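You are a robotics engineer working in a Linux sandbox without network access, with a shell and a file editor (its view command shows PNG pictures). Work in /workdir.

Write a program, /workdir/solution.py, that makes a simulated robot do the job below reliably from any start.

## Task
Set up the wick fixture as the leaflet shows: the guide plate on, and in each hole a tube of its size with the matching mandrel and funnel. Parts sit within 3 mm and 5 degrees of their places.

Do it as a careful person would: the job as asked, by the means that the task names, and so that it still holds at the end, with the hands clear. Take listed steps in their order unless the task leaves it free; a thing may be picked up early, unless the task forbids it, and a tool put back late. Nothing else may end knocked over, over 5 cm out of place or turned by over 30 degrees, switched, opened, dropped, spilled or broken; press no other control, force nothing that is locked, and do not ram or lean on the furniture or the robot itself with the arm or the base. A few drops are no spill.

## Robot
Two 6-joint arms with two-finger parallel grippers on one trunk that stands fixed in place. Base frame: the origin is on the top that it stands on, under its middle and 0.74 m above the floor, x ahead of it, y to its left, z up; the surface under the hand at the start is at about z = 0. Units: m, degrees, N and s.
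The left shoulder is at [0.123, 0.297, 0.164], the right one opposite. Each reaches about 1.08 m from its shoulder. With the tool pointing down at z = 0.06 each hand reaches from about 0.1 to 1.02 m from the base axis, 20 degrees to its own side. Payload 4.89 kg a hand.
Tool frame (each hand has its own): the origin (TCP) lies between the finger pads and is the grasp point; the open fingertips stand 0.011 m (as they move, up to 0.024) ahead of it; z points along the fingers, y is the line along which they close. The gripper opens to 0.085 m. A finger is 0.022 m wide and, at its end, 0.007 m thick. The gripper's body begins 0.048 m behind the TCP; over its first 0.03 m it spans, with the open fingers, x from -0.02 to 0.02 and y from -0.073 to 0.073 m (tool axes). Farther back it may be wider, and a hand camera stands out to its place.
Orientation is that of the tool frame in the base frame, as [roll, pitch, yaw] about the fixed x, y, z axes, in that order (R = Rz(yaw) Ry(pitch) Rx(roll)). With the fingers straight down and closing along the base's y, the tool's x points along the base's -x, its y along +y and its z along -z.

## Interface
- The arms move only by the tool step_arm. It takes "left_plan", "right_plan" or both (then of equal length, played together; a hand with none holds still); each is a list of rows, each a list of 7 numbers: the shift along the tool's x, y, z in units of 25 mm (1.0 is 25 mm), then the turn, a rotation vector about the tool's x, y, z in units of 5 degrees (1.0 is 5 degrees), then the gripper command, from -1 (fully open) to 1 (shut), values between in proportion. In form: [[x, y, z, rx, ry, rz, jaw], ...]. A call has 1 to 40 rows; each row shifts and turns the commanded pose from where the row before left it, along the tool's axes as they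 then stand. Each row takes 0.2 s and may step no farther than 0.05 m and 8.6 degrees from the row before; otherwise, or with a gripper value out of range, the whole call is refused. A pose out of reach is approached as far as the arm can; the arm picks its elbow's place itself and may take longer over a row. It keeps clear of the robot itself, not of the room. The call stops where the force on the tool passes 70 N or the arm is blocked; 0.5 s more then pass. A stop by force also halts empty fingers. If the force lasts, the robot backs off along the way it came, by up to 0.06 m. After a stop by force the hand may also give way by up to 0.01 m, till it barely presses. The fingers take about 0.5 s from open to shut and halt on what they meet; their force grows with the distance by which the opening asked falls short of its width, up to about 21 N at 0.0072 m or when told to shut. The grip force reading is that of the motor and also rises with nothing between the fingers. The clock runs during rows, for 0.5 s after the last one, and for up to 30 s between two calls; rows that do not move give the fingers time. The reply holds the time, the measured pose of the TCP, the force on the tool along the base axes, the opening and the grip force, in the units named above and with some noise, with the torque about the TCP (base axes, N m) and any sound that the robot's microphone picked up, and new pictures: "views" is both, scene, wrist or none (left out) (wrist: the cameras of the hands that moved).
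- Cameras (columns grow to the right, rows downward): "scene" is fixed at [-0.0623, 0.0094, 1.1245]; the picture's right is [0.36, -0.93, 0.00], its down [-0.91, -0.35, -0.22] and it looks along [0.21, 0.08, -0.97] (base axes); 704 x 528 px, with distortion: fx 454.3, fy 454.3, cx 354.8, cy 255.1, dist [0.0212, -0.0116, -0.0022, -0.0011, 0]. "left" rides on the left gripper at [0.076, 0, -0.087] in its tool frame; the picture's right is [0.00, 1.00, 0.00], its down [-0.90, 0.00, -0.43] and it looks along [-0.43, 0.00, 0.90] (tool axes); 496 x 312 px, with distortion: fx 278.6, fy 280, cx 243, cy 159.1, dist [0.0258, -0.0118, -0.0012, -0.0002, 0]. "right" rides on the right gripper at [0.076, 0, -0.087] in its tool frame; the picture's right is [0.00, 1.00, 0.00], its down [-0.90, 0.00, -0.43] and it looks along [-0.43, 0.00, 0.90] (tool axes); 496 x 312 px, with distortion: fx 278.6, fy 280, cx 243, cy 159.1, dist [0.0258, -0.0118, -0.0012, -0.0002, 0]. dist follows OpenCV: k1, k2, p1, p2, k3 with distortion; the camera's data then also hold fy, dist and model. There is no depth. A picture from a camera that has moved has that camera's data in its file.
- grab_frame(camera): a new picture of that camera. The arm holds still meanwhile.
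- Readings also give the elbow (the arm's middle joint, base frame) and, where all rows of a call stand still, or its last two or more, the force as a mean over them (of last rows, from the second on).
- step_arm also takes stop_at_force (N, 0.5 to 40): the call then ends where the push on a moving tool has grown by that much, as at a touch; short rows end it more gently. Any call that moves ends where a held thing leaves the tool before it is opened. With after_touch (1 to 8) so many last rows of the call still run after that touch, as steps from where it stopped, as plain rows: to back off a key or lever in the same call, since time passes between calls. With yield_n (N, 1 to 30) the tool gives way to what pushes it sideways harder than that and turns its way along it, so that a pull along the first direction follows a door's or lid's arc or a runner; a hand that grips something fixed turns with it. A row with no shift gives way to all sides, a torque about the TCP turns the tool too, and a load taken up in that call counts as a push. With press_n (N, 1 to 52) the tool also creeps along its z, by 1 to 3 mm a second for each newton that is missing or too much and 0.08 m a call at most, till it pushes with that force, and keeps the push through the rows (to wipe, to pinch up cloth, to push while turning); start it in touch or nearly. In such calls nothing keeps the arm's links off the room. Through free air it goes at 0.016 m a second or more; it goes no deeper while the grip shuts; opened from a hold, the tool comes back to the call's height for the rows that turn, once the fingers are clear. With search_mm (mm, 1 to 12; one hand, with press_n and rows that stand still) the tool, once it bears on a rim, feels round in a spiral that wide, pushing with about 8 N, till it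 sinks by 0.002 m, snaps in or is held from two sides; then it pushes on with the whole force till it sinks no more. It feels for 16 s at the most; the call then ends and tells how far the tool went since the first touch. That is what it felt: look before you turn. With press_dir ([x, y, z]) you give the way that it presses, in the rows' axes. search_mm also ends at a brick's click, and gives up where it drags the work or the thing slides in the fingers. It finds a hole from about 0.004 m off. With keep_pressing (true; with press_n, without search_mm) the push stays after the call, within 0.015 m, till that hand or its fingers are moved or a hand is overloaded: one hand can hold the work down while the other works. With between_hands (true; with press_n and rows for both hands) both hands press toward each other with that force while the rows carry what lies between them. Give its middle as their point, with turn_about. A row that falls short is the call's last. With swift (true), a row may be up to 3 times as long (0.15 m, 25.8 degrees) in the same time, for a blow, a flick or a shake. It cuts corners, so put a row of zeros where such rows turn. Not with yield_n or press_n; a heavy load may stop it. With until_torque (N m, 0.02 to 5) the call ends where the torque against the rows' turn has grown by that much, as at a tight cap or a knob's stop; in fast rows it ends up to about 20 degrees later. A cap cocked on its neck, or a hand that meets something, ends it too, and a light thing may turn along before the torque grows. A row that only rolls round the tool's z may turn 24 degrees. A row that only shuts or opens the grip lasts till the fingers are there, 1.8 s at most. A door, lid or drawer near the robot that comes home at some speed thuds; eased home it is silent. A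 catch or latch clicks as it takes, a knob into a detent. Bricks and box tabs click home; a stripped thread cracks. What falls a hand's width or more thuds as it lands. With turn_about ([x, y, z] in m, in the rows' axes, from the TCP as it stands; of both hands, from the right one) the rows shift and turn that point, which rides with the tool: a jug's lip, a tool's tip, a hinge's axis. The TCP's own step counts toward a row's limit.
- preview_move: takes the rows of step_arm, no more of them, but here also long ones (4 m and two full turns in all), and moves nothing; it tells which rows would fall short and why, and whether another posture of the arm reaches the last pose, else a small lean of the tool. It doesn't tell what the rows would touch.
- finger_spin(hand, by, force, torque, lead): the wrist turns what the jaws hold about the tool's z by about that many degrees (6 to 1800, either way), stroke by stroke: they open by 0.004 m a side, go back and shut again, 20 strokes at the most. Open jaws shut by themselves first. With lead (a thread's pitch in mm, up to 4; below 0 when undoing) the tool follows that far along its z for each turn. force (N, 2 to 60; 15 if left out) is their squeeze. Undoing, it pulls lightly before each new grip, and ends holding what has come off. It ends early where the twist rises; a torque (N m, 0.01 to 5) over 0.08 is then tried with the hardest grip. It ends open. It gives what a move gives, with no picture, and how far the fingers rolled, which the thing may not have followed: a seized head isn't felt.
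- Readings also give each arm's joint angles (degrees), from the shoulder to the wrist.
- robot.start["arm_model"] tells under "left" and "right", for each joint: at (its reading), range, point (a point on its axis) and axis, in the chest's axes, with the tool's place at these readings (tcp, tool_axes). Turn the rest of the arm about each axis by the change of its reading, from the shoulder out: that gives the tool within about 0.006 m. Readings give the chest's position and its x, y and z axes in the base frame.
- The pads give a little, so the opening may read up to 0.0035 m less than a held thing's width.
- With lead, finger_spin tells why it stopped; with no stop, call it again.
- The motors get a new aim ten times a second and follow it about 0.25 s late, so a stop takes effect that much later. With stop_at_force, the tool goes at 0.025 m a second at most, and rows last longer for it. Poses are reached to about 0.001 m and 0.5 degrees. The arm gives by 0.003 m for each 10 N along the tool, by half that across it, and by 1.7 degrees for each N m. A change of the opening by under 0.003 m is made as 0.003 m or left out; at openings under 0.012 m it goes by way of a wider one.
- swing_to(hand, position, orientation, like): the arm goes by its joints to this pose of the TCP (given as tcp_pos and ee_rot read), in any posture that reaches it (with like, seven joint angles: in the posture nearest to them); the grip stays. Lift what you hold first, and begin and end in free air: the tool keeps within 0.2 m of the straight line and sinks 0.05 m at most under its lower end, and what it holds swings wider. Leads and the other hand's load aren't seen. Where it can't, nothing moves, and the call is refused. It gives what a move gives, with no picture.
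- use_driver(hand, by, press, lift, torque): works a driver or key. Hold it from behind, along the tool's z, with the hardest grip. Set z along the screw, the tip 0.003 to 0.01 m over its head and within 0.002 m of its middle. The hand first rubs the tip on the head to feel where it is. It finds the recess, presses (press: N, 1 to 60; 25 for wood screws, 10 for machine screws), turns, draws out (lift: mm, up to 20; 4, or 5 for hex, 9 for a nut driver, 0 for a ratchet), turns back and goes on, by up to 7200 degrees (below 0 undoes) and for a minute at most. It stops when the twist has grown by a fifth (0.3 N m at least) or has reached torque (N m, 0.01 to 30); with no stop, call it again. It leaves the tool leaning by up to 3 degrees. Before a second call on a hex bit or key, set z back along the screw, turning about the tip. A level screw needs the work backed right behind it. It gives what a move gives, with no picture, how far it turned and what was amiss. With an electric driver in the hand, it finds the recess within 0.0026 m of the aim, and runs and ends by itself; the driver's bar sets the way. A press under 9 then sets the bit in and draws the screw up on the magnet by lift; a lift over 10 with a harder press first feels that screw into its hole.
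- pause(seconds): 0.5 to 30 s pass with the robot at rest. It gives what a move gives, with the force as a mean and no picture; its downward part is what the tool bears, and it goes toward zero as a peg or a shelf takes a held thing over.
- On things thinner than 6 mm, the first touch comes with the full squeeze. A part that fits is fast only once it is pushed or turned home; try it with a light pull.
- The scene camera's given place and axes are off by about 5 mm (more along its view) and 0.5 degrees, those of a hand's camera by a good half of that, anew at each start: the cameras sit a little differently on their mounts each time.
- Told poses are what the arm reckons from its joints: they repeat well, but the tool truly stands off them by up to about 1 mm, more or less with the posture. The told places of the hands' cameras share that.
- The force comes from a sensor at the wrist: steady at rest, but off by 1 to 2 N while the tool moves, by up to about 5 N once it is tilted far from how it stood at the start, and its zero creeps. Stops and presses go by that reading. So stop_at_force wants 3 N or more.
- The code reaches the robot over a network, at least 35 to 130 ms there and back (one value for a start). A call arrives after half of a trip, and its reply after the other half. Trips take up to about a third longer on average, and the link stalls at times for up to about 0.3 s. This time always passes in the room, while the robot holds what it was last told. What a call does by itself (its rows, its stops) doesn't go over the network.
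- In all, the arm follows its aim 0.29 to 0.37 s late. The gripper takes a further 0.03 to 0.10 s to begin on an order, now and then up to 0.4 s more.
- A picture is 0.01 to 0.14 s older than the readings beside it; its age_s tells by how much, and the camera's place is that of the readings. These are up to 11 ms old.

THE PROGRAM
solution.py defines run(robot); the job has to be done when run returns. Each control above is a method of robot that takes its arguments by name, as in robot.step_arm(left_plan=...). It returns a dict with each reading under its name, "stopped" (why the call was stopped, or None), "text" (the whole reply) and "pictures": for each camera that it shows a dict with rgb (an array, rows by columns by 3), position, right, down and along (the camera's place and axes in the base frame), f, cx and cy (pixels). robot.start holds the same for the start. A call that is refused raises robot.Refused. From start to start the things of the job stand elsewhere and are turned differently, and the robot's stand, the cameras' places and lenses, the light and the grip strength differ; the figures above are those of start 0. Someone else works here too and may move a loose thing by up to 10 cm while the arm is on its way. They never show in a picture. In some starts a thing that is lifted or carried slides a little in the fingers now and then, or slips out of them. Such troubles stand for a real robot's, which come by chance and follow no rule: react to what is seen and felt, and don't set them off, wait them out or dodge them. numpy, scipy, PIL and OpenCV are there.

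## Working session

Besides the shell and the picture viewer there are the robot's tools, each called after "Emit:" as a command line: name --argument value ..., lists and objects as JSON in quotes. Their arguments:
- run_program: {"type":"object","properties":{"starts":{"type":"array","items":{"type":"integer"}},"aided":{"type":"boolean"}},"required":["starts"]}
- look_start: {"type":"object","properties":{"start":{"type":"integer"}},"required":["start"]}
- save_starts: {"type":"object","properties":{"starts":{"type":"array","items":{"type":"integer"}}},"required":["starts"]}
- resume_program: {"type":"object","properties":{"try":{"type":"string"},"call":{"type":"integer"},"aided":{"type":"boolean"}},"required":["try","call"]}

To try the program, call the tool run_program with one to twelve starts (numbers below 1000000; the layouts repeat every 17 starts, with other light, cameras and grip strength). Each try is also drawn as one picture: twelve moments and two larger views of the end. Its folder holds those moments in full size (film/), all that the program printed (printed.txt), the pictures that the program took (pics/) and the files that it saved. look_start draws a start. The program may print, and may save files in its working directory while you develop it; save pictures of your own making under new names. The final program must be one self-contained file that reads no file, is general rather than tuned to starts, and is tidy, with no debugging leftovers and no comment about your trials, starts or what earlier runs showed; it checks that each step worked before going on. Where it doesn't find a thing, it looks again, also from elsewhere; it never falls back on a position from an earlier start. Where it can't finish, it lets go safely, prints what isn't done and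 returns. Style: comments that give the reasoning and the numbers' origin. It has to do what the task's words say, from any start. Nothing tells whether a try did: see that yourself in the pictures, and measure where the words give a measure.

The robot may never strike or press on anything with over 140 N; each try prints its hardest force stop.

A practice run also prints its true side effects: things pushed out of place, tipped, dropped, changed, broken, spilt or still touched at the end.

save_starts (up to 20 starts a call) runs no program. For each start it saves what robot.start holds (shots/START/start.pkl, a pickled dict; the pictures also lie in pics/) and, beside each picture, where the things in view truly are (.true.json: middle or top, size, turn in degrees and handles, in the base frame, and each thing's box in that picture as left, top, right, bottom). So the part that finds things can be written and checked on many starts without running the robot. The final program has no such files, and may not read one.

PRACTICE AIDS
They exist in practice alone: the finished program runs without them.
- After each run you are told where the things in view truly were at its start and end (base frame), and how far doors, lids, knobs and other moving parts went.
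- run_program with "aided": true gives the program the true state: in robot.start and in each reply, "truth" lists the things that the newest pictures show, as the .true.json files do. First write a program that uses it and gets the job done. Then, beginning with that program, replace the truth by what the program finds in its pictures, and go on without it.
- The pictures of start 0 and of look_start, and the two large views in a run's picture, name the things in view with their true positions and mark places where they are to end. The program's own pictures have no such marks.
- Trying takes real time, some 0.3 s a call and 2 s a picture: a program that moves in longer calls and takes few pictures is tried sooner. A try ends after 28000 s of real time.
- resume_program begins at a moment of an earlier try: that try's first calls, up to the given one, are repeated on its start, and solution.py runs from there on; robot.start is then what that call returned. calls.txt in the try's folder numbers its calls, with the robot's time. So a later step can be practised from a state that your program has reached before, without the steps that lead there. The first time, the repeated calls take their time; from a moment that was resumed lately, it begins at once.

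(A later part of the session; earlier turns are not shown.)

```bash
cd /workdir; ls; ls runs | tail -20; wc -l dev/p*.py dev/devlog.py; cat dev/p1_model.py dev/p2_vision.py
```

```text
dev
pics
runs
shots
solution.py
start0
tmp
009_start18
009_start19
009_start20
009_start21
009_start22
009_start23
009_start24
009_start25
009_start26
009_start27
009_start28
010_start18
011_start18
012_start18
013_start29
013_start30
013_start31
013_start32
013_start33
013_start34
  270 dev/p1_model.py
  309 dev/p2_vision.py
  150 dev/p3_hand.py
  107 dev/p4_search.py
  221 dev/p5_place.py
  279 dev/p6_job.py
   56 dev/devlog.py
 1392 total
"""Set up the wick fixture in the leaflet's order: guide plate, tubes, mandrels, funnels.

Everything is found with the hand cameras: a survey from above gives rough places, and a
model of each thing's edges is then fitted to close pictures, on the table, in the hand and in
its seat.  Lengths are in metres, angles in degrees, frames are 4 x 4 matrices in the base frame.
"""
import itertools
from dataclasses import dataclass, field

import cv2
import numpy as np
from scipy import fft, ndimage
from scipy.spatial.transform import Rotation

MM = 1e-3
UP = np.array([0.0, 0.0, 1.0])


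class Setback(Exception):
    """A step did not work; it may be tried again after a new look."""


# ---------------------------------------------------------------------------------- frames

def frame(position=(0, 0, 0), yaw=0.0, pitch=0.0, roll=0.0):
    matrix = np.eye(4)
    matrix[:3, :3] = Rotation.from_euler("xyz", [roll, pitch, yaw], degrees=True).as_matrix()
    matrix[:3, 3] = position
    return matrix


def nudge(step):
    """The frame of a small step: three shifts, then a rotation vector in degrees."""
    matrix = np.eye(4)
    matrix[:3, :3] = Rotation.from_rotvec(step[3:6], degrees=True).as_matrix()
    matrix[:3, 3] = step[:3]
    return matrix


def shifted(pose, shift):
    moved = pose.copy()
    moved[:3, 3] += shift
    return moved


def apply(pose, points):
    return np.asarray(points, float) @ pose[:3, :3].T + pose[:3, 3]


def unit(vectors):
    return vectors / np.maximum(np.linalg.norm(vectors, axis=-1, keepdims=True), 1e-12)


def heading(vector):
    return float(np.degrees(np.arctan2(vector[1], vector[0])))


def wrap(angle):
    return (angle + 180.0) % 360.0 - 180.0


def along_axis(origin, axis):
    """A frame at origin whose z is axis, reached from upright by the shortest turn."""
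    axis = unit(np.asarray(axis, float))
    slope = np.degrees(np.arccos(np.clip(axis[2], -1, 1)))
    return frame(origin, heading(axis), slope) @ frame(yaw=-heading(axis))


def lean(pose):
    """The angle between a frame's z and the vertical."""
    return float(np.degrees(np.arccos(np.clip(pose[2, 2], -1, 1))))


inverse = np.linalg.inv
FINGERS_DOWN = frame(pitch=180.0)


def tool(position, yaw, pitch=0.0):
    """A tool pose whose jaws close level.

    At yaw 0 the camera is on the robot's side and looks ahead.  A positive pitch raises the
    camera over the fingers, a negative one lowers it beside them.
    """
    return frame(position, yaw, pitch) @ FINGERS_DOWN


def tools(coordinates):
    """Tool poses for rows of x, y, z, yaw, pitch, roll."""
    poses = np.tile(np.eye(4), (len(coordinates), 1, 1))
    poses[:, :3, :3] = Rotation.from_euler("xyz", coordinates[:, :2:-1], degrees=True).as_matrix()
    poses[:, :3, 3] = coordinates[:, :3]
    return poses @ FINGERS_DOWN


def tool_angles(pose):
    """Yaw, pitch and roll of a tool pose, as tool() counts them."""
    return Rotation.from_matrix((pose @ FINGERS_DOWN)[:3, :3]).as_euler("xyz", degrees=True)[::-1]


# ------------------------------------------------------------------------------- the parts
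# Sizes are the parts' own, triangulated from hand-camera pictures.  Bars have their x along
# their length and their origin in the middle of the top face.

SEATS = (-0.0675, -0.0225, 0.0225, 0.0675)      # 45 mm pitch, in the block and in both racks
SEAT_IS_WIDE = (True, False, False, True)       # the leaflet's and the block's 12, 10, 10, 12 mm
POSTS = (-0.105, 0.105)
BLOCK_SIZE = (0.240, 0.060, 0.030)
PLATE_SIZE = (0.240, 0.036, 0.010)
RACK_SIZE = (0.180, 0.044, 0.040)
PLATE_TOP = 0.072                               # plate lying on the posts' shoulders
PIN_TOP = 0.086
RACK_FLOOR = 0.005
SHEET_WIDTH, SHEET_HEIGHT, SHEET_LEAN, STAND_DEPTH = 0.420, 0.297, 29.0, 0.195


# ---------------------------------------------------------------------- solids and clearance

@dataclass
class Solid:
    """A box whose upright edges are rounded by radius; with no length and width, a cylinder."""
    pose: np.ndarray
    half: tuple
    radius: float = 0.0


def bar_solid(pose, size):
    return Solid(pose @ frame((0, 0, -size[2] / 2)), tuple(np.array(size) / 2))


def cylinder(start, end, radius):
    start, end = np.asarray(start, float), np.asarray(end, float)
    return Solid(along_axis((start + end) / 2, end - start),
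                 (0.0, 0.0, np.linalg.norm(end - start) / 2), radius)


def gap_to_solids(centres, radii, solids):
    """For each pose (first axis), the least gap between its balls and the solids."""
    gap = np.ones(len(centres))
    for solid in solids:
        local = np.abs((centres - solid.pose[:3, 3]) @ solid.pose[:3, :3]) - solid.half
        side = np.hypot(np.maximum(local[..., 0], 0), np.maximum(local[..., 1], 0)) - solid.radius
        distance = np.hypot(np.maximum(side, 0), np.maximum(local[..., 2], 0))
        gap = np.minimum(gap, (distance - radii).min(axis=1))
    return gap


def gap_to_links(centres, radii, start, end, radius):
    """The same for one capsule that moves with the pose."""
    span = (end - start)[:, None]
    offset = centres - start[:, None]
    share = np.clip((offset * span).sum(-1) / (span * span).sum(-1), 0, 1)
    return (np.linalg.norm(offset - share[..., None] * span, axis=-1) - radii).min(axis=1) - radius


# The mast between the arms: foot, bracket and pole, as large as preview_move takes them.
MAST = [cylinder((0, 0, 0), (0, 0, 0.042), 0.051),
        cylinder((0, 0, 0), (0, 0, 0.090), 0.036),
        Solid(frame((-0.010, 0, 0.093)), (0.089, 0.036, 0.013)),
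        cylinder((0.002, 0, 0.10), (-0.192, 0, 0.90), 0.017)]


def fingertip(opening):
    """How far the fingertips stand ahead of the TCP: 11 mm when open, 24 mm when shut."""
    return 0.024 - 0.013 * (max(opening - 0.010, 0.0) / 0.075) ** 2.3


def hand_balls(opening):
    """Rows of x, y, z, radius in the tool frame that fill the fingers, gripper and camera."""
    tip, half = fingertip(opening), opening / 2
    balls = []
    for side in (-1, 1):
        balls += [(x, side * (half + 0.004), tip - back, 0.0045)
                  for x in (-0.007, 0.0, 0.007) for back in (0.0045, 0.012)]
        balls += [(x, side * (half + 0.008), tip - 0.023, 0.008) for x in (-0.004, 0.004)]
        balls += [(0, side * (half + 0.011), tip - 0.038, 0.013),
                  (0, side * (half + 0.015), tip - 0.055, 0.017),
                  (0, side * (0.038 + 0.35 * half), -0.060, 0.023),
                  (0, side * 0.045, -0.082, 0.023)]
    balls += [(0, 0, -0.070, 0.025), (0, 0, -0.100, 0.042), (0.050, 0, -0.112, 0.018),
              (0.083, -0.006, -0.103, 0.018), (0.083, 0.006, -0.103, 0.018)]
    return np.array(balls)


class Arm:
    """Where an arm's links are for given tool poses, elbow up as it stands at the start.

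    The lengths are the distances between the joint axes in robot.start["arm_model"].
    """
    SHOULDER_HEIGHT, UPPER, FORE, WRIST, REACH_BACK = 0.164, 0.425, 0.392, 0.100, 0.242
    UPPER_ASIDE, FORE_ASIDE, TOOL_ASIDE = 0.138, 0.007, 0.134

    def __init__(self, base):
        self.base = np.array([base[0], base[1], 0.0])
        self.inward = np.sign(base[1])          # the two arms mirror each other

    def bearing(self, points):
        offset = np.atleast_2d(points)[:, :2] - self.base[:2]
        aside = np.clip(self.TOOL_ASIDE / np.linalg.norm(offset, axis=1), -1, 1)
        return np.arctan2(offset[:, 1], offset[:, 0]) + self.inward * np.arcsin(aside)

    def links(self, poses):
        """Capsules (start, end, radius) by name, and whether each pose is within the joints' range."""
        pointing = poses[:, :3, 2]
        wrist = poses[:, :3, 3] - self.REACH_BACK * pointing
        bearing = self.bearing(wrist)
        ahead = np.stack([np.cos(bearing), np.sin(bearing), 0 * bearing], axis=1)
        aside = self.inward * np.cross(ahead, UP)
        wrist_axis = self.inward * unit(np.cross(aside, pointing))
        fore_end = wrist - self.WRIST * wrist_axis - self.TOOL_ASIDE * aside
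        shoulder = self.base + self.SHOULDER_HEIGHT * UP + 0 * ahead
        out, up = ((fore_end - shoulder) * ahead).sum(1), (fore_end - shoulder)[:, 2]
        bend = np.arccos(np.clip((out ** 2 + up ** 2 - self.UPPER ** 2 - self.FORE ** 2)
                                 / (2 * self.UPPER * self.FORE), -1, 1))
        raise_ = np.arctan2(out, up) - np.arctan2(self.FORE * np.sin(bend),
                                                  self.UPPER + self.FORE * np.cos(bend))
        elbow = shoulder + self.UPPER * (np.sin(raise_)[:, None] * ahead + np.cos(raise_)[:, None] * UP)
        # Limits: a few degrees inside the joints' ranges, and away from the straight elbow
        # and the straight wrist, where small tool moves need large joint moves.
        roll_cosine = -(poses[:, :3, 0] * wrist_axis).sum(1)
        within = ((np.linalg.norm((wrist - self.base)[:, :2], axis=1) > self.TOOL_ASIDE + 0.02)
                  & (bend > np.radians(15)) & (bend < np.radians(161))
                  & (raise_ > np.radians(-90)) & (np.abs(bearing) < np.radians(150))
                  & (np.abs((aside * pointing).sum(1)) < 0.91)
                  & (roll_cosine > np.cos(np.radians(170))))
        return {"base": (self.base + 0 * ahead, self.base + 0.183 * UP + 0 * ahead, 0.075),
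                "shoulder": (shoulder, shoulder + 0.158 * aside, 0.062),
                "upper": (shoulder + self.UPPER_ASIDE * aside, elbow + self.UPPER_ASIDE * aside, 0.055),
                "elbow": (elbow, elbow + 0.147 * aside, 0.060),
                "fore": (elbow + self.FORE_ASIDE * aside, fore_end + self.FORE_ASIDE * aside, 0.045),
                "wrist 1": (fore_end - 0.013 * aside, fore_end + 0.127 * aside, 0.048),
                "wrist 2": (wrist - 0.110 * wrist_axis, wrist + 0.010 * wrist_axis, 0.043),
                "wrist 3": (wrist - 0.020 * pointing, wrist + 0.130 * pointing, 0.043)}, within

    def solids(self, pose, opening):
        """The arm as an obstacle for the other one."""
        links, _ = self.links(pose[None])
        solids = []
        for start, end, radius in links.values():
            cap = radius * unit(end[0] - start[0])
            solids.append(cylinder(start[0] - cap, end[0] + cap, radius + 0.010))
        return solids + [Solid(pose @ frame((0.035, 0, -0.050)), (0.070, 0.035 + opening / 2, 0.075))]

    def gaps(self, poses, opening, room, robot, load=None):
        """For each pose, the gap to the room and the gap to the robot itself.

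        load holds the balls of a held thing in the tool frame.  Out of reach counts as no gap.
        """
        links, within = self.links(poses)

        def balls_of(names):
            counts = [12 if name in ("upper", "fore") else 5 for name in names]
            centres = [np.linspace(links[name][0], links[name][1], count, axis=1)
                       for name, count in zip(names, counts)]
            return np.concatenate(centres, axis=1), np.repeat([links[name][2] for name in names], counts)

        carried = hand_balls(opening) if load is None else np.vstack([hand_balls(opening), load])
        centres = carried[:, :3] @ poses[:, :3, :3].transpose(0, 2, 1) + poses[:, None, :3, 3]
        wrist_centres, wrist_radii = balls_of(["wrist 1", "wrist 2", "wrist 3"])
        end = np.concatenate([centres, wrist_centres], axis=1), np.r_[carried[:, 3], wrist_radii]
        arm_centres, arm_radii = balls_of(["shoulder", "upper", "elbow", "fore"])
        whole = np.concatenate([end[0], arm_centres], axis=1), np.r_[end[1], arm_radii]
        # The fingertips may go down to the table; the rest of the hand has to stay off it.
        above_table = (end[0][..., 2] - end[1] + np.where(end[1] < 0.01, 0.012, 0)).min(axis=1)
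        room_gap = np.minimum(gap_to_solids(*whole, room), above_table)
        # The radii of these three include the margin that the robot keeps from itself.
        robot_gap = np.min([gap_to_links(*end, *links["base"][:2], 0.090),
                            gap_to_links(*end, *links["shoulder"][:2], 0.068),
                            gap_to_links(*end, *links["upper"][:2], 0.086),
                            gap_to_solids(*whole, robot)], axis=0)
        return room_gap, np.where(within, robot_gap, -1.0)


# -------------------------------------------------------------------------- edge models

def line_edges(start, end, count):
    start, end = np.asarray(start, float), np.asarray(end, float)
    shares = (np.arange(count)[:, None] + 0.5) / count
    return np.hstack([start + shares * (end - start), np.tile(unit(end - start), (count, 1))])


def circle_edges(centre, radius, count):
    angle = np.arange(count) * 2 * np.pi / count
    radial = np.stack([np.cos(angle), np.sin(angle), 0 * angle], axis=1)
    return np.hstack([centre + radius * radial, np.cross(UP, radial)])


@dataclass
class Bar:
    """A flat bar with holes (place along it, diameter).  Edges are rows of point and tangent."""
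    size: tuple
    holes: tuple = ()

    def top_edges(self):
        length, width = self.size[0] / 2, self.size[1] / 2
        edges = [line_edges((-length, side * width, 0), (length, side * width, 0), 40) for side in (-1, 1)]
        edges += [line_edges((side * length, -width, 0), (side * length, width, 0), 14) for side in (-1, 1)]
        return np.vstack(edges + [circle_edges((place, 0, 0), bore / 2, 16) for place, bore in self.holes])

    def edges(self, eye):
        """What an eye at this place in the bar's frame sees: the top, and the foot of near sides."""
        top = self.top_edges()
        outward = np.isclose(np.abs(top[:, :2]), np.array(self.size[:2]) / 2) * np.sign(top[:, :2])
        near = (outward * (eye[:2] - top[:, :2])).sum(1) > 0
        return np.vstack([top, top[near] - (0, 0, self.size[2], 0, 0, 0)])


@dataclass
class Turned:
    """A round part standing on its origin: a profile of (height, radius), and the bore at its top."""
    profile: tuple
    bore: float = 0.0
    shown_from: float = 0.0     # below this height it is inside a hole

    @property
    def length(self):
        return self.profile[-1][0]

    @property
    def radius(self):
        return max(radius for _, radius in self.profile)

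    def radius_at(self, height):
        return np.interp(height, *np.transpose(self.profile), left=0, right=0)

    def sunk(self, depth):
        return Turned(self.profile, self.bore, depth)

    def edges(self, eye):
        edges = [circle_edges((0, 0, height), radius, 32) for height, radius in (self.profile[0], self.profile[-1])]
        if self.bore:
            edges.append(circle_edges((0, 0, self.length), self.bore, 24))
        distance, bearing = np.hypot(eye[0], eye[1]), np.arctan2(eye[1], eye[0])
        for (low, low_radius), (high, high_radius) in zip(self.profile, self.profile[1:]):
            # The outline of a cone is where its surface normal is square to the line of sight.
            cosine = (low_radius + (high_radius - low_radius) / (high - low) * (eye[2] - low)) / max(distance, MM)
            if abs(cosine) < 1:
                for angle in bearing + np.arccos(cosine) * np.array([-1, 1]):
                    radial = np.array([np.cos(angle), np.sin(angle), 0])
                    edges.append(line_edges(low * UP + low_radius * radial, high * UP + high_radius * radial,
                                            int(np.clip((high - low) / (1.5 * MM), 1, 45))))
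            edges.append(circle_edges((0, 0, low), low_radius, 24) if low_radius == self.radius else np.zeros((0, 6)))
        edges = np.vstack(edges)
        # Drop what the part itself hides, by stepping from each point toward the eye.
        sight = edges[:, None, :3] + unit(eye - edges[:, :3])[:, None] * np.geomspace(0.5, 40, 14)[:, None] * MM
        hidden = (np.hypot(sight[..., 0], sight[..., 1]) < self.radius_at(sight[..., 2]) - 0.1 * MM).any(axis=1)
        return edges[~hidden & (edges[:, 2] >= self.shown_from)]


BLOCK = Bar(BLOCK_SIZE, tuple((seat, 0.0129 if wide else 0.0109) for seat, wide in zip(SEATS, SEAT_IS_WIDE)))
PLATE = Bar(PLATE_SIZE, BLOCK.holes + tuple((post, 0.0087) for post in POSTS))
RACK = Bar(RACK_SIZE)
# By kind and by whether it is the wide one.
SHAPES = {
    ("tube", True): Turned(((0, 0.003), (0.012, 0.006), (0.110, 0.006)), 0.0053),
    ("tube", False): Turned(((0, 0.003), (0.012, 0.005), (0.110, 0.005)), 0.0043),
    ("mandrel", True): Turned(((0, 0.002), (0.005, 0.0043), (0.124, 0.0043), (0.125, 0.0033))),
    ("mandrel", False): Turned(((0, 0.0015), (0.005, 0.0033), (0.124, 0.0033), (0.125, 0.0023))),
    ("funnel", True): Turned(((0, 0.0099), (0.014, 0.0099), (0.022, 0.014), (0.032, 0.014)), 0.0126),
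    ("funnel", False): Turned(((0, 0.0089), (0.014, 0.0089), (0.022, 0.014), (0.032, 0.014)), 0.0126),
}


# ----------------------------------------------------------------------------- pictures

def camera_frame(picture):
    axes = np.column_stack([picture["right"], picture["down"], picture["along"]])
    matrix = frame(picture["position"])
    matrix[:3, :3] = Rotation.from_matrix(axes).as_matrix()
    return matrix


def edge_field(image, blur):
    """Edges as complex numbers: twice their direction, and a size that levels off toward 1.

    Doubling the angle makes dark-to-light and light-to-dark alike, which the metal parts need:
    they mirror the room and may be either.  Logarithms make shade and full light alike.
    """
    level = cv2.GaussianBlur(np.log(image + 12), (0, 0), blur)
    slope = (cv2.Sobel(level, cv2.CV_32F, 1, 0) + 1j * cv2.Sobel(level, cv2.CV_32F, 0, 1)) * blur / 8
    return ((slope ** 2).sum(-1) / ((np.abs(slope) ** 2).sum(-1) + 0.07 ** 2)).astype(np.complex64)


@dataclass
class Mount:
    """Where a camera sits on its tool as told, and the step from there to where it really is."""
    told: np.ndarray
    fix: np.ndarray = field(default_factory=lambda: np.eye(4))


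class View:
    """A hand-camera picture with its lens and place, and what of it the robot itself hides."""

    def __init__(self, picture, mount, opening):
        self.image = picture["rgb"].astype(np.float32)
        self.focal = np.array([picture["f"], picture.get("fy", picture["f"])])
        self.centre = np.array([picture["cx"], picture["cy"]])
        self.distortion = np.array(picture.get("dist", np.zeros(5)), float)
        self.told, self.mount = camera_frame(picture), mount
        self.tool = self.told @ inverse(mount.told)
        self.nearest = np.full(self.image.shape[:2], np.inf, np.float32)
        balls = hand_balls(opening)
        self.hide_balls(apply(self.tool, balls[:, :3]), balls[:, 3] + MM)
        self.fingers, self.nearest = self.nearest, np.full_like(self.nearest, np.inf)
        self.opening = opening
        self._fields = {}

    @property
    def camera(self):
        return self.told @ self.mount.fix

    def pixels(self, points):
        """Pixels of points in the camera's frame."""
        depth = np.maximum(points[..., 2], 0.01)
        # Far outside the picture the lens polynomial would fold back into it.
        x, y = np.clip(points[..., 0] / depth, -1.2, 1.2), np.clip(points[..., 1] / depth, -1.2, 1.2)
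        k1, k2, p1, p2, k3 = self.distortion
        square = x * x + y * y
        radial = 1 + square * (k1 + square * (k2 + square * k3))
        return np.stack([x * radial + 2 * p1 * x * y + p2 * (square + 2 * x * x),
                         y * radial + 2 * p2 * x * y + p1 * (square + 2 * y * y)], axis=-1) * self.focal + self.centre

    def hide_balls(self, centres, radii):
        centres = apply(inverse(self.camera), centres)
        ring = circle_edges((0, 0, 0), 1.0, 16)[:, :3]
        for centre, radius in zip(centres, radii):
            if centre[2] > radius + 0.01:
                self._hide(apply(along_axis(centre, centre), 1.05 * radius * ring), centre[2])

    def hide_solids(self, solids):
        for solid in solids:
            corners = np.array(list(itertools.product((-1, 1), repeat=3))) * solid.half
            rim = corners[:, None] + circle_edges((0, 0, 0), solid.radius, 8)[None, :, :3]
            points = apply(inverse(self.camera) @ solid.pose, rim.reshape(-1, 3))
            # Points along its chords stand in for corners that lie behind the camera.
            points = np.linspace(points, points[::-1], 9).reshape(-1, 3)
            points = points[points[:, 2] > 0.02]
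            if len(points) > 2:
                self._hide(points, points[:, 2].min())

    def _hide(self, points, depth):
        patch = np.zeros(self.nearest.shape, np.uint8)
        cv2.fillConvexPoly(patch, cv2.convexHull(np.round(self.pixels(points)).astype(np.int32)), 1)
        np.minimum(self.nearest, depth, out=self.nearest, where=patch > 0)

    def shows(self, points):
        """Pixels of points in the camera's frame, their array index, and which are in plain view."""
        pixels = self.pixels(points)
        rows, columns = self.nearest.shape
        inside = ((pixels >= 3) & (pixels <= (columns - 4, rows - 4))).all(-1) & (points[..., 2] > 0.02)
        index = np.round(pixels * inside[..., None]).astype(np.int32)
        index = index[..., 1], index[..., 0]
        depth = points[..., 2] - 3 * MM
        # The camera looks along the gap between the pads, so the fingers hide nothing in it.
        in_gap = np.abs(apply(self.mount.told @ self.mount.fix, points)[..., 1]) < self.opening / 2 + 1.5 * MM
        return pixels, index, inside & (self.nearest[index] > depth) & (in_gap | (self.fingers[index] > depth))

    def trace(self, poses, edges):
        """Like shows(), with unit normals, for edges at one or many poses in the camera's frame."""
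        turn = np.swapaxes(poses[..., :3, :3], -1, -2)
        points = edges[:, :3] @ turn + poses[..., None, :3, 3]
        pixels, index, shown = self.shows(points)
        tangents = unit(self.pixels(points + 0.1 * MM * edges[:, 3:] @ turn) - pixels)
        return pixels, index, shown, tangents[..., ::-1] * (1, -1)

    def field(self, blur):
        if blur not in self._fields:
            self._fields[blur] = edge_field(self.image, blur)
        return self._fields[blur]

    def find_edges(self, pixels, normals, reach):
        """For each pixel, the offset along its normal to the best edge near it, and its contrast (0 to 1)."""
        offsets = np.arange(-np.ceil(reach) - 1.5, np.ceil(reach) + 1.6, 0.5)
        line = pixels[:, None] + offsets[:, None] * normals[:, None]
        across = normals[:, None, ::-1] * (1, -1)
        profile = np.mean([cv2.remap(self.image, (line + side * across).astype(np.float32), None, cv2.INTER_CUBIC,
                                     borderMode=cv2.BORDER_REPLICATE) for side in (-0.8, 0, 0.8)], axis=0)
        slope = np.linalg.norm(profile[:, 3:] - profile[:, :-3], axis=-1)
        level = (profile[:, 3:] + profile[:, :-3]).mean(-1)[:, 1:-1] / 2
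        offsets = offsets[2:-2][:-1] + 0.25
        before, here, after = slope[:, :-2], slope[:, 1:-1], slope[:, 2:]
        contrast = here / (here + 0.12 * level + 5) * ((here >= before) & (here > after))
        best = np.argmax(contrast * np.exp(-0.5 * (offsets / reach) ** 2), axis=1)
        pick = np.arange(len(pixels)), best
        bend = np.minimum((before + after - 2 * here)[pick], -1e-6)
        return offsets[best] + np.clip(0.25 * (before - after)[pick] / bend, -0.25, 0.25), contrast[pick]


# ------------------------------------------------------------------ fitting models to pictures

def best_match(views, shape, poses, held=False, blur=1.5, stay=0.0):
    """Of many poses near one another, the one whose edges the pictures bear out best, and its score.

    stay is the score that a pose loses for each metre that it lies from the middle one.
    """
    poses = np.asarray(poses)
    total, count, in_sight = np.zeros((3, len(poses)))
    for view in views:
        in_camera = inverse(view.camera) @ (view.tool @ poses if held else poses)
        edges = shape.edges(inverse(in_camera[len(poses) // 2])[:3, 3])
        _, index, shown, normals = view.trace(in_camera, edges)
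        total += (shown * (view.field(blur)[index] * (normals[..., 0] - 1j * normals[..., 1]) ** 2).real).sum(1)
        count, in_sight = count + shown.sum(1), np.maximum(in_sight, shown.mean(1))
    # A pose must not gain by being mostly out of sight.
    scores = total / np.maximum(count, 1) * np.minimum(in_sight / 0.7, 1)
    moved = (poses - poses[len(poses) // 2])[:, :3] @ np.column_stack([edges[::10, :3], np.ones(len(edges[::10]))]).T
    best = np.argmax(scores - stay * np.linalg.norm(moved, axis=1).mean(1))
    return poses[best], float(scores[best])


def around(pose, pivot=None, **spans):
    """A grid of poses about one; spans are (half range, step) for x, y, z, yaw, pitch in pivot's frame."""
    pivot = pose if pivot is None else pivot
    axes = [np.arange(-round(span / step), round(span / step) + 1) * step
            for span, step in (spans.get(name, (0, 1)) for name in ("x", "y", "z", "yaw", "pitch", "roll"))]
    return pivot @ tools(np.array(list(itertools.product(*axes)))) @ FINGERS_DOWN @ inverse(pivot) @ pose


def align(views, shape, in_camera, spread, reaches):
    """Adjust numbers till the shape's edges lie on the pictures' edges.

    in_camera(numbers, view) gives the shape's pose in that camera; spread is how far each number
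    may be from zero.  Returns the numbers and the share of shown edge that was found within a pixel.
    """
    spread = np.asarray(spread, float)
    scaled = np.zeros(len(spread))
    for reach in reaches:
        found = []
        for view in views:
            pose = in_camera(scaled * spread, view)
            edges = shape.edges(inverse(pose)[:3, 3])
            pixels, _, shown, normals = view.trace(pose, edges)
            if shown.any():
                offsets, contrast = view.find_edges(pixels[shown], normals[shown], reach)
                found.append((view, edges[shown, :3], pixels[shown] + offsets[:, None] * normals[shown],
                              normals[shown], contrast))
        if sum(len(match[1]) for match in found) < 20:
            return scaled * spread, 0.0

        def misfit(numbers):
            return np.concatenate([((view.pixels(apply(in_camera(numbers * spread, view), points)) - target)
                                    * normals).sum(1) for view, points, target, normals, _ in found])

        contrast = np.concatenate([match[4] for match in found])
        error = misfit(scaled)
        slopes = np.stack([(misfit(scaled + 0.01 * one) - error) / 0.01 for one in np.eye(len(spread))], axis=1)
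        step = np.zeros(len(spread))
        for _ in range(8):
            # Edges count by their contrast, and fade out where they disagree with the rest.
            weight = contrast ** 2 / (1 + ((error + slopes @ step) / (0.5 * reach)) ** 2) ** 2
            step = -np.linalg.solve(slopes.T * weight @ slopes + np.eye(len(spread)),
                                    slopes.T * weight @ error + scaled)
        scaled += step
    return scaled * spread, float(np.mean((np.abs(misfit(scaled)) < 1.0) & (contrast > 0.4)))


def fit(views, shape, pose, spread, pivot=None, held=False, reaches=(4, 3, 2, 1.5, 1.5)):
    """Refine a pose (in the tool's frame if held); spread is in mm and degrees along pivot's axes."""
    pivot = pose if pivot is None else pivot
    rest = inverse(pivot) @ pose

    def in_camera(step, view):
        return inverse(view.mount.told @ view.mount.fix if held else view.camera) @ pivot @ nudge(step) @ rest

    step, support = align(views, shape, in_camera, np.multiply(spread, [MM] * 3 + [1] * 3), reaches)
    return pivot @ nudge(step) @ rest, support


def calibrate(views, block):
    """Find from pictures of the block how one camera really sits, and where that arm finds the block."""
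    mount = views[0].mount

    def in_camera(numbers, view):
        return inverse(view.told @ mount.fix @ nudge(numbers[6:])) @ block @ nudge(numbers[:6])

    # The block lies flat at a known height; the camera is told to 3 mm and 0.3 degrees.
    spread = [10 * MM, 10 * MM, 0.1 * MM, 0.02, 0.02, 3.0] + [3 * MM] * 3 + [0.4] * 3
    numbers, support = align(views, BLOCK, in_camera, spread, (9, 7, 5, 3, 2, 1.5, 1.5))
    mount.fix = mount.fix @ nudge(numbers[6:])
    return block @ nudge(numbers[:6]), support
```

```bash
cd /workdir; cat dev/p3_hand.py dev/p4_search.py
```

```text
# ------------------------------------------------------------------------------ moving a hand

ROOM_MARGIN = 0.012     # on the way; the places of things are known to a few millimetres
ROBOT_MARGIN = 0.005    # the model of the robot's own limits is good to about 4 mm
FULLY_OPEN = 0.085


def between(start, end, stride, turn):
    """Even steps from one row of x, y, z, yaw, pitch, roll to another, without the first."""
    count = max(np.linalg.norm((end - start)[:3]) / stride, np.linalg.norm((end - start)[3:]) / turn, 1)
    return np.linspace(start, end, int(np.ceil(count)) + 1)[1:]


class Hand:
    """One arm with its gripper and camera."""

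    def __init__(self, robot, side):
        self.robot, self.side = robot, side
        self.arm = Arm(robot.start["arm_model"][side]["point"][0])
        self._read(robot.start)
        self.aim = self.pose.copy()     # the commanded pose, from which the next rows count
        self.mount = Mount(inverse(self.pose) @ camera_frame(robot.start["pictures"][side]))
        self.asked_opening = FULLY_OPEN
        self.block = None               # where this arm finds the fixture; each arm errs in its own way

    def _read(self, reply):
        roll, pitch, yaw = reply[self.side + "_ee_rot"]
        self.pose = frame(reply[self.side + "_tcp_pos"], yaw, pitch, roll)
        self.opening = reply[self.side + "_gripper_width"]
        self.force = np.array(reply[self.side + "_wrist_force"])

    def _rows(self, poses):
        steps = inverse(np.concatenate([self.aim[None], poses[:-1]])) @ poses
        turns = Rotation.from_matrix(steps[:, :3, :3]).as_rotvec(degrees=True)
        jaw = np.full((len(poses), 1), 1 - 2 * self.asked_opening / FULLY_OPEN)
        return np.hstack([steps[:, :3, 3] / 0.025, turns / 5, jaw]).tolist()

    def _play(self, poses, **options):
        reply = self.robot.step_arm(**{self.side + "_plan": self._rows(poses)}, **options)
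        self._read(reply)
        self.aim = poses[-1].copy()
        return reply

    def coordinates(self, pose):
        """x, y, z, yaw, pitch, roll, with the yaw counted the way the last joint can turn."""
        yaw, pitch, roll = tool_angles(pose)
        bearing = np.degrees(self.arm.bearing(apply(pose, (0, 0, -Arm.REACH_BACK)))[0])
        return np.array([*pose[:3, 3], bearing + wrap(yaw - bearing), pitch, roll])

    def follow(self, corners, stride=0.045, preview=False):
        """Go through free air from corner to corner (rows of coordinates), stride metres a row."""
        rows, last = [], self.coordinates(self.aim)
        for corner in corners:
            # The arm lags 0.3 s, so a still row keeps it from cutting the corner and lets it settle.
            rows += [*between(last, corner, stride, 8.0), corner]
            last = corner
        poses = tools(np.array(rows))
        for first in range(0, len(poses), 40):
            part = poses[first:first + 40]
            if preview and "fall short" in self.robot.preview_move(**{self.side + "_plan": self._rows(part)})["text"]:
                raise Setback(f"the {self.side} arm cannot go that way")
            reply = self._play(part)
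            error = inverse(self.aim) @ self.pose
            if reply["stopped"] or np.linalg.norm(error[:3, 3]) > 6 * MM or lean(error) > 3:
                self.aim = self.pose.copy()
                raise Setback(f"the {self.side} arm was held up on its way")
        # Each move lands about 0.3 mm off, at random; a running mean tells where the command really is.
        self.aim = self.aim @ nudge(0.3 * np.r_[error[:3, 3], Rotation.from_matrix(error[:3, :3]).as_rotvec(degrees=True)])

    def line_to(self, pose, stride=0.03):
        start, end = self.coordinates(self.aim), self.coordinates(pose)
        end[3] = start[3] + wrap(end[3] - start[3])
        self.follow([end], stride)

    def feel(self, shift, force, stride=4 * MM):
        """Shift slowly till the push grows by force; tells whether the whole way was free."""
        start = self.aim
        count = int(np.clip(np.ceil(np.linalg.norm(shift) / stride), 1, 40))
        poses = np.array([shifted(start, np.multiply(shift, row / count)) for row in range(1, count + 1)])
        if not self._play(poses, stop_at_force=force)["stopped"]:
            return True
        way = unit(np.asarray(shift, float))
        self.aim = shifted(start, way * (way @ (self.pose - start)[:3, 3]))
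        return False

    def search(self, force, width):
        """Press straight down and feel round in a spiral till what is held sinks."""
        self._play(np.array([self.aim] * 2), press_n=force, search_mm=width / MM,
                   press_dir=(-self.aim[2, :3]).tolist())
        self.aim = self.pose.copy()

    def grip(self, opening):
        self.asked_opening = opening
        self._play(self.aim[None])

    def look(self):
        return View(self.robot.grab_frame(camera=self.side)["pictures"][self.side], self.mount, self.opening)


def route(start, goal, gaps):
    """Corners of a clear way between two rows of coordinates, or None.

    gaps(poses) gives the gaps to the room and to the robot.  Near its ends a way may be as tight
    as they are.  Plain ways are tried first; then trees are grown from both ends till they meet.
    """
    ends = np.array([start, goal])
    end_gaps = np.array(gaps(tools(ends)))
    margins = np.array([[ROOM_MARGIN], [ROBOT_MARGIN]])
    scale = np.array([1, 1, 1, 0.0015, 0.003, 0.003])       # metres that a degree counts for

    def clear(first, second):
        rows = between(first, second, 0.010, 3.0)
        from_ends = np.linalg.norm((rows[:, None] - ends) * scale, axis=-1)
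        needed = np.minimum(margins, (end_gaps[:, None] - 2 * MM + 0.1 * from_ends).min(-1))
        return bool((np.array(gaps(tools(rows))) > needed).all())

    def straighten(corners):
        way, here = [], 0
        while here < len(corners) - 1:
            here = next(there for there in range(len(corners) - 1, here, -1)
                        if there == here + 1 or clear(corners[here], corners[there]))
            way.append(corners[here])
        return way

    if clear(start, goal):
        return [goal]
    for height in max(start[2], goal[2]) + np.array([0.001, 0.03, 0.06, 0.10, 0.15, 0.22]):
        corners = [start, np.r_[start[:2], height, start[3:]], np.r_[goal[:2], height, goal[3:]], goal]
        if all(clear(*leg) for leg in zip(corners, corners[1:])):
            return straighten(corners)

    chance = np.random.default_rng(0)
    low = ends.min(0) - (0.12, 0.12, 0.0, 30, 0, 0)
    high = ends.max(0) + (0.20, 0.12, 0.20, 30, 0, 0)
    trees = [[start]], [[goal]]
    for attempt in range(500):
        own, other = trees[attempt % 2], trees[1 - attempt % 2]
        sample = chance.uniform(low, high)
        branch = min(own, key=lambda way: np.linalg.norm((way[-1] - sample) * scale))
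        step = sample - branch[-1]
        corner = branch[-1] + step * min(1.0, chance.uniform(0.03, 0.2) / np.linalg.norm(step * scale))
        if clear(branch[-1], corner):
            own.append(branch + [corner])
            meeting = min(other, key=lambda way: np.linalg.norm((way[-1] - corner) * scale))
            if clear(corner, meeting[-1]):
                corners = own[-1] + meeting[::-1]
                return straighten(corners[::-1] if attempt % 2 else corners)
    return None


# ------------------------------------------------------------------- searching the whole table

CELL = 3 * MM           # two pixels of a survey picture
CORNER = np.array([-0.20, -0.76])
CELLS = (540, 360)      # rows along y, columns along x: all that the arms can reach ahead


def from_above(views, height, measure):
    """Map measure(image) onto a level plane: its mean over the views that see each cell, and which are seen."""
    rows, columns = np.indices(CELLS)
    plane = np.stack([CORNER[0] + CELL * columns, CORNER[1] + CELL * rows, np.full(CELLS, height)], axis=-1)
    total, count = 0, np.zeros(CELLS, np.float32)
    for view in views:
        pixels, _, shown = view.shows(apply(inverse(view.camera), plane))
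        # Blur first, so that a close picture's fine detail is not sampled at random.
        blur = 0.4 * CELL * view.focal[0] / max(view.camera[2, 3] - height, 0.05)
        flat = cv2.remap(cv2.GaussianBlur(view.image, (0, 0), blur), pixels.astype(np.float32), None,
                         cv2.INTER_LINEAR, borderMode=cv2.BORDER_REPLICATE)
        total, count = total + shown * measure(flat), count + shown
    return total / np.maximum(count, 1), (count > 0).astype(np.float32)


def peaks(scores, count, apart):
    """Indices of the highest local maxima, at least apart metres from each other."""
    scores, found = scores.copy(), []
    rows, columns = np.indices(CELLS)
    for _ in range(count):
        row, column = np.unravel_index(scores.argmax(), CELLS)
        found.append((row, column))
        scores[np.hypot(rows - row, columns - column) < apart / CELL] = -np.inf
    return found


def cell_place(cell):
    return CORNER + CELL * np.array(cell[::-1])


def bar_candidates(views, shape, count):
    """The places on the table where the edges of a bar's top face fit best."""
    edges, height = shape.top_edges(), shape.size[2]
    edge_map, seen_map = map(fft.fft2, from_above(views, height, lambda flat: edge_field(flat, 1.0)))
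    best, best_yaw = np.full(CELLS, -1.0), np.zeros(CELLS)
    for yaw in range(0, 180, 2):
        points, tangents = (apply(frame(yaw=yaw), part) for part in np.hsplit(edges, 2))
        cells = tuple(np.round(-points[:, 1::-1] / CELL).astype(int).T)
        template, where = np.zeros(CELLS, np.complex64), np.zeros(CELLS, np.float32)
        np.add.at(template, cells, -(tangents[:, 0] - 1j * tangents[:, 1]) ** 2)
        np.add.at(where, cells, 1)
        # Up to a quarter of the outline may be hidden without loss.
        scores = (fft.ifft2(edge_map * fft.fft2(template)).real
                  / np.maximum(fft.ifft2(seen_map * fft.fft2(where)).real, 0.75 * len(edges)))
        best_yaw[scores > best] = yaw
        best = np.maximum(best, scores)
    return [frame((*cell_place(cell), height), best_yaw[cell]) for cell in peaks(best, count, 0.025)]


def find_bars(views, shape, count):
    """Poses and scores of a bar lying on the table, best first, each at a place of its own."""
    matches = [best_match(views, shape, around(pose, x=(0.006, 0.002), y=(0.004, 0.002), yaw=(2, 1)))
               for pose in bar_candidates(views, shape, count)]
    found = []
    for pose, score in sorted(matches, key=lambda match: -match[1]):
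        if all((np.abs(inverse(other) @ pose)[:2, 3] > shape.size[:2]).any() for other, _ in found):
            found.append((pose, score))
    return found


def tint(image, red):
    """How red, or else how blue, each pixel is; copper and grey give about 0."""
    reds, greens, blues = np.moveaxis(image, -1, 0)
    excess = reds - 2.2 * greens + 0.4 * blues if red else blues - 0.9 * greens - 0.9 * reds
    return np.clip(4 * excess / (reds + greens + blues + 40), 0, 1)


def spot_map(views, height, red, size):
    """Spots of a colour at a height, less their surroundings, so that a large coloured thing gives none."""
    colour, _ = from_above(views, height, lambda flat: tint(flat, red))
    return ndimage.gaussian_filter(colour, size / CELL) - 2 * ndimage.gaussian_filter(colour, 4 * size / CELL)


def funnel_candidates(views, wide, count):
    """Places and strengths of spots like a funnel: the wide ones are red, the narrow ones blue."""
    spots = spot_map(views, 0.018, wide, 0.008)
    return [(cell_place(cell), spots[cell]) for cell in peaks(spots, count, 0.025)]


# The funnels printed on the leaflet: height up the sheet, and places across it (mm) of red and blue ones.
PRINTED = ((67, (-93, -159), (-115, -137)), (101, (57, -7), (35, 14)), (128, (117,), (158,)))


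def find_leaflet(views):
    """The frame at the middle of the leaflet's foot, with x to its back, and the share of its spots seen."""
    marks = []
    for height, *places in PRINTED:
        for red, across in zip((True, False), places):
            points = apply(frame(pitch=SHEET_LEAN), [(0, place * MM, height * MM) for place in across])
            spots = np.clip(spot_map(views, points[0, 2] + 2 * MM, red, 0.005), 0, None)
            marks += [(point, np.tanh(spots / 0.05)) for point in points]
    best = np.eye(4), 0.0
    for yaw in np.arange(-45, 45.1, 1.0):
        scores = np.mean([np.roll(spots, np.round(-apply(frame(yaw=yaw), point)[1::-1] / CELL).astype(int), (0, 1))
                          for point, spots in marks], axis=0)
        if scores.max() > best[1]:
            best = frame((*cell_place(np.unravel_index(scores.argmax(), CELLS)), 0), yaw), float(scores.max())
    return best
```

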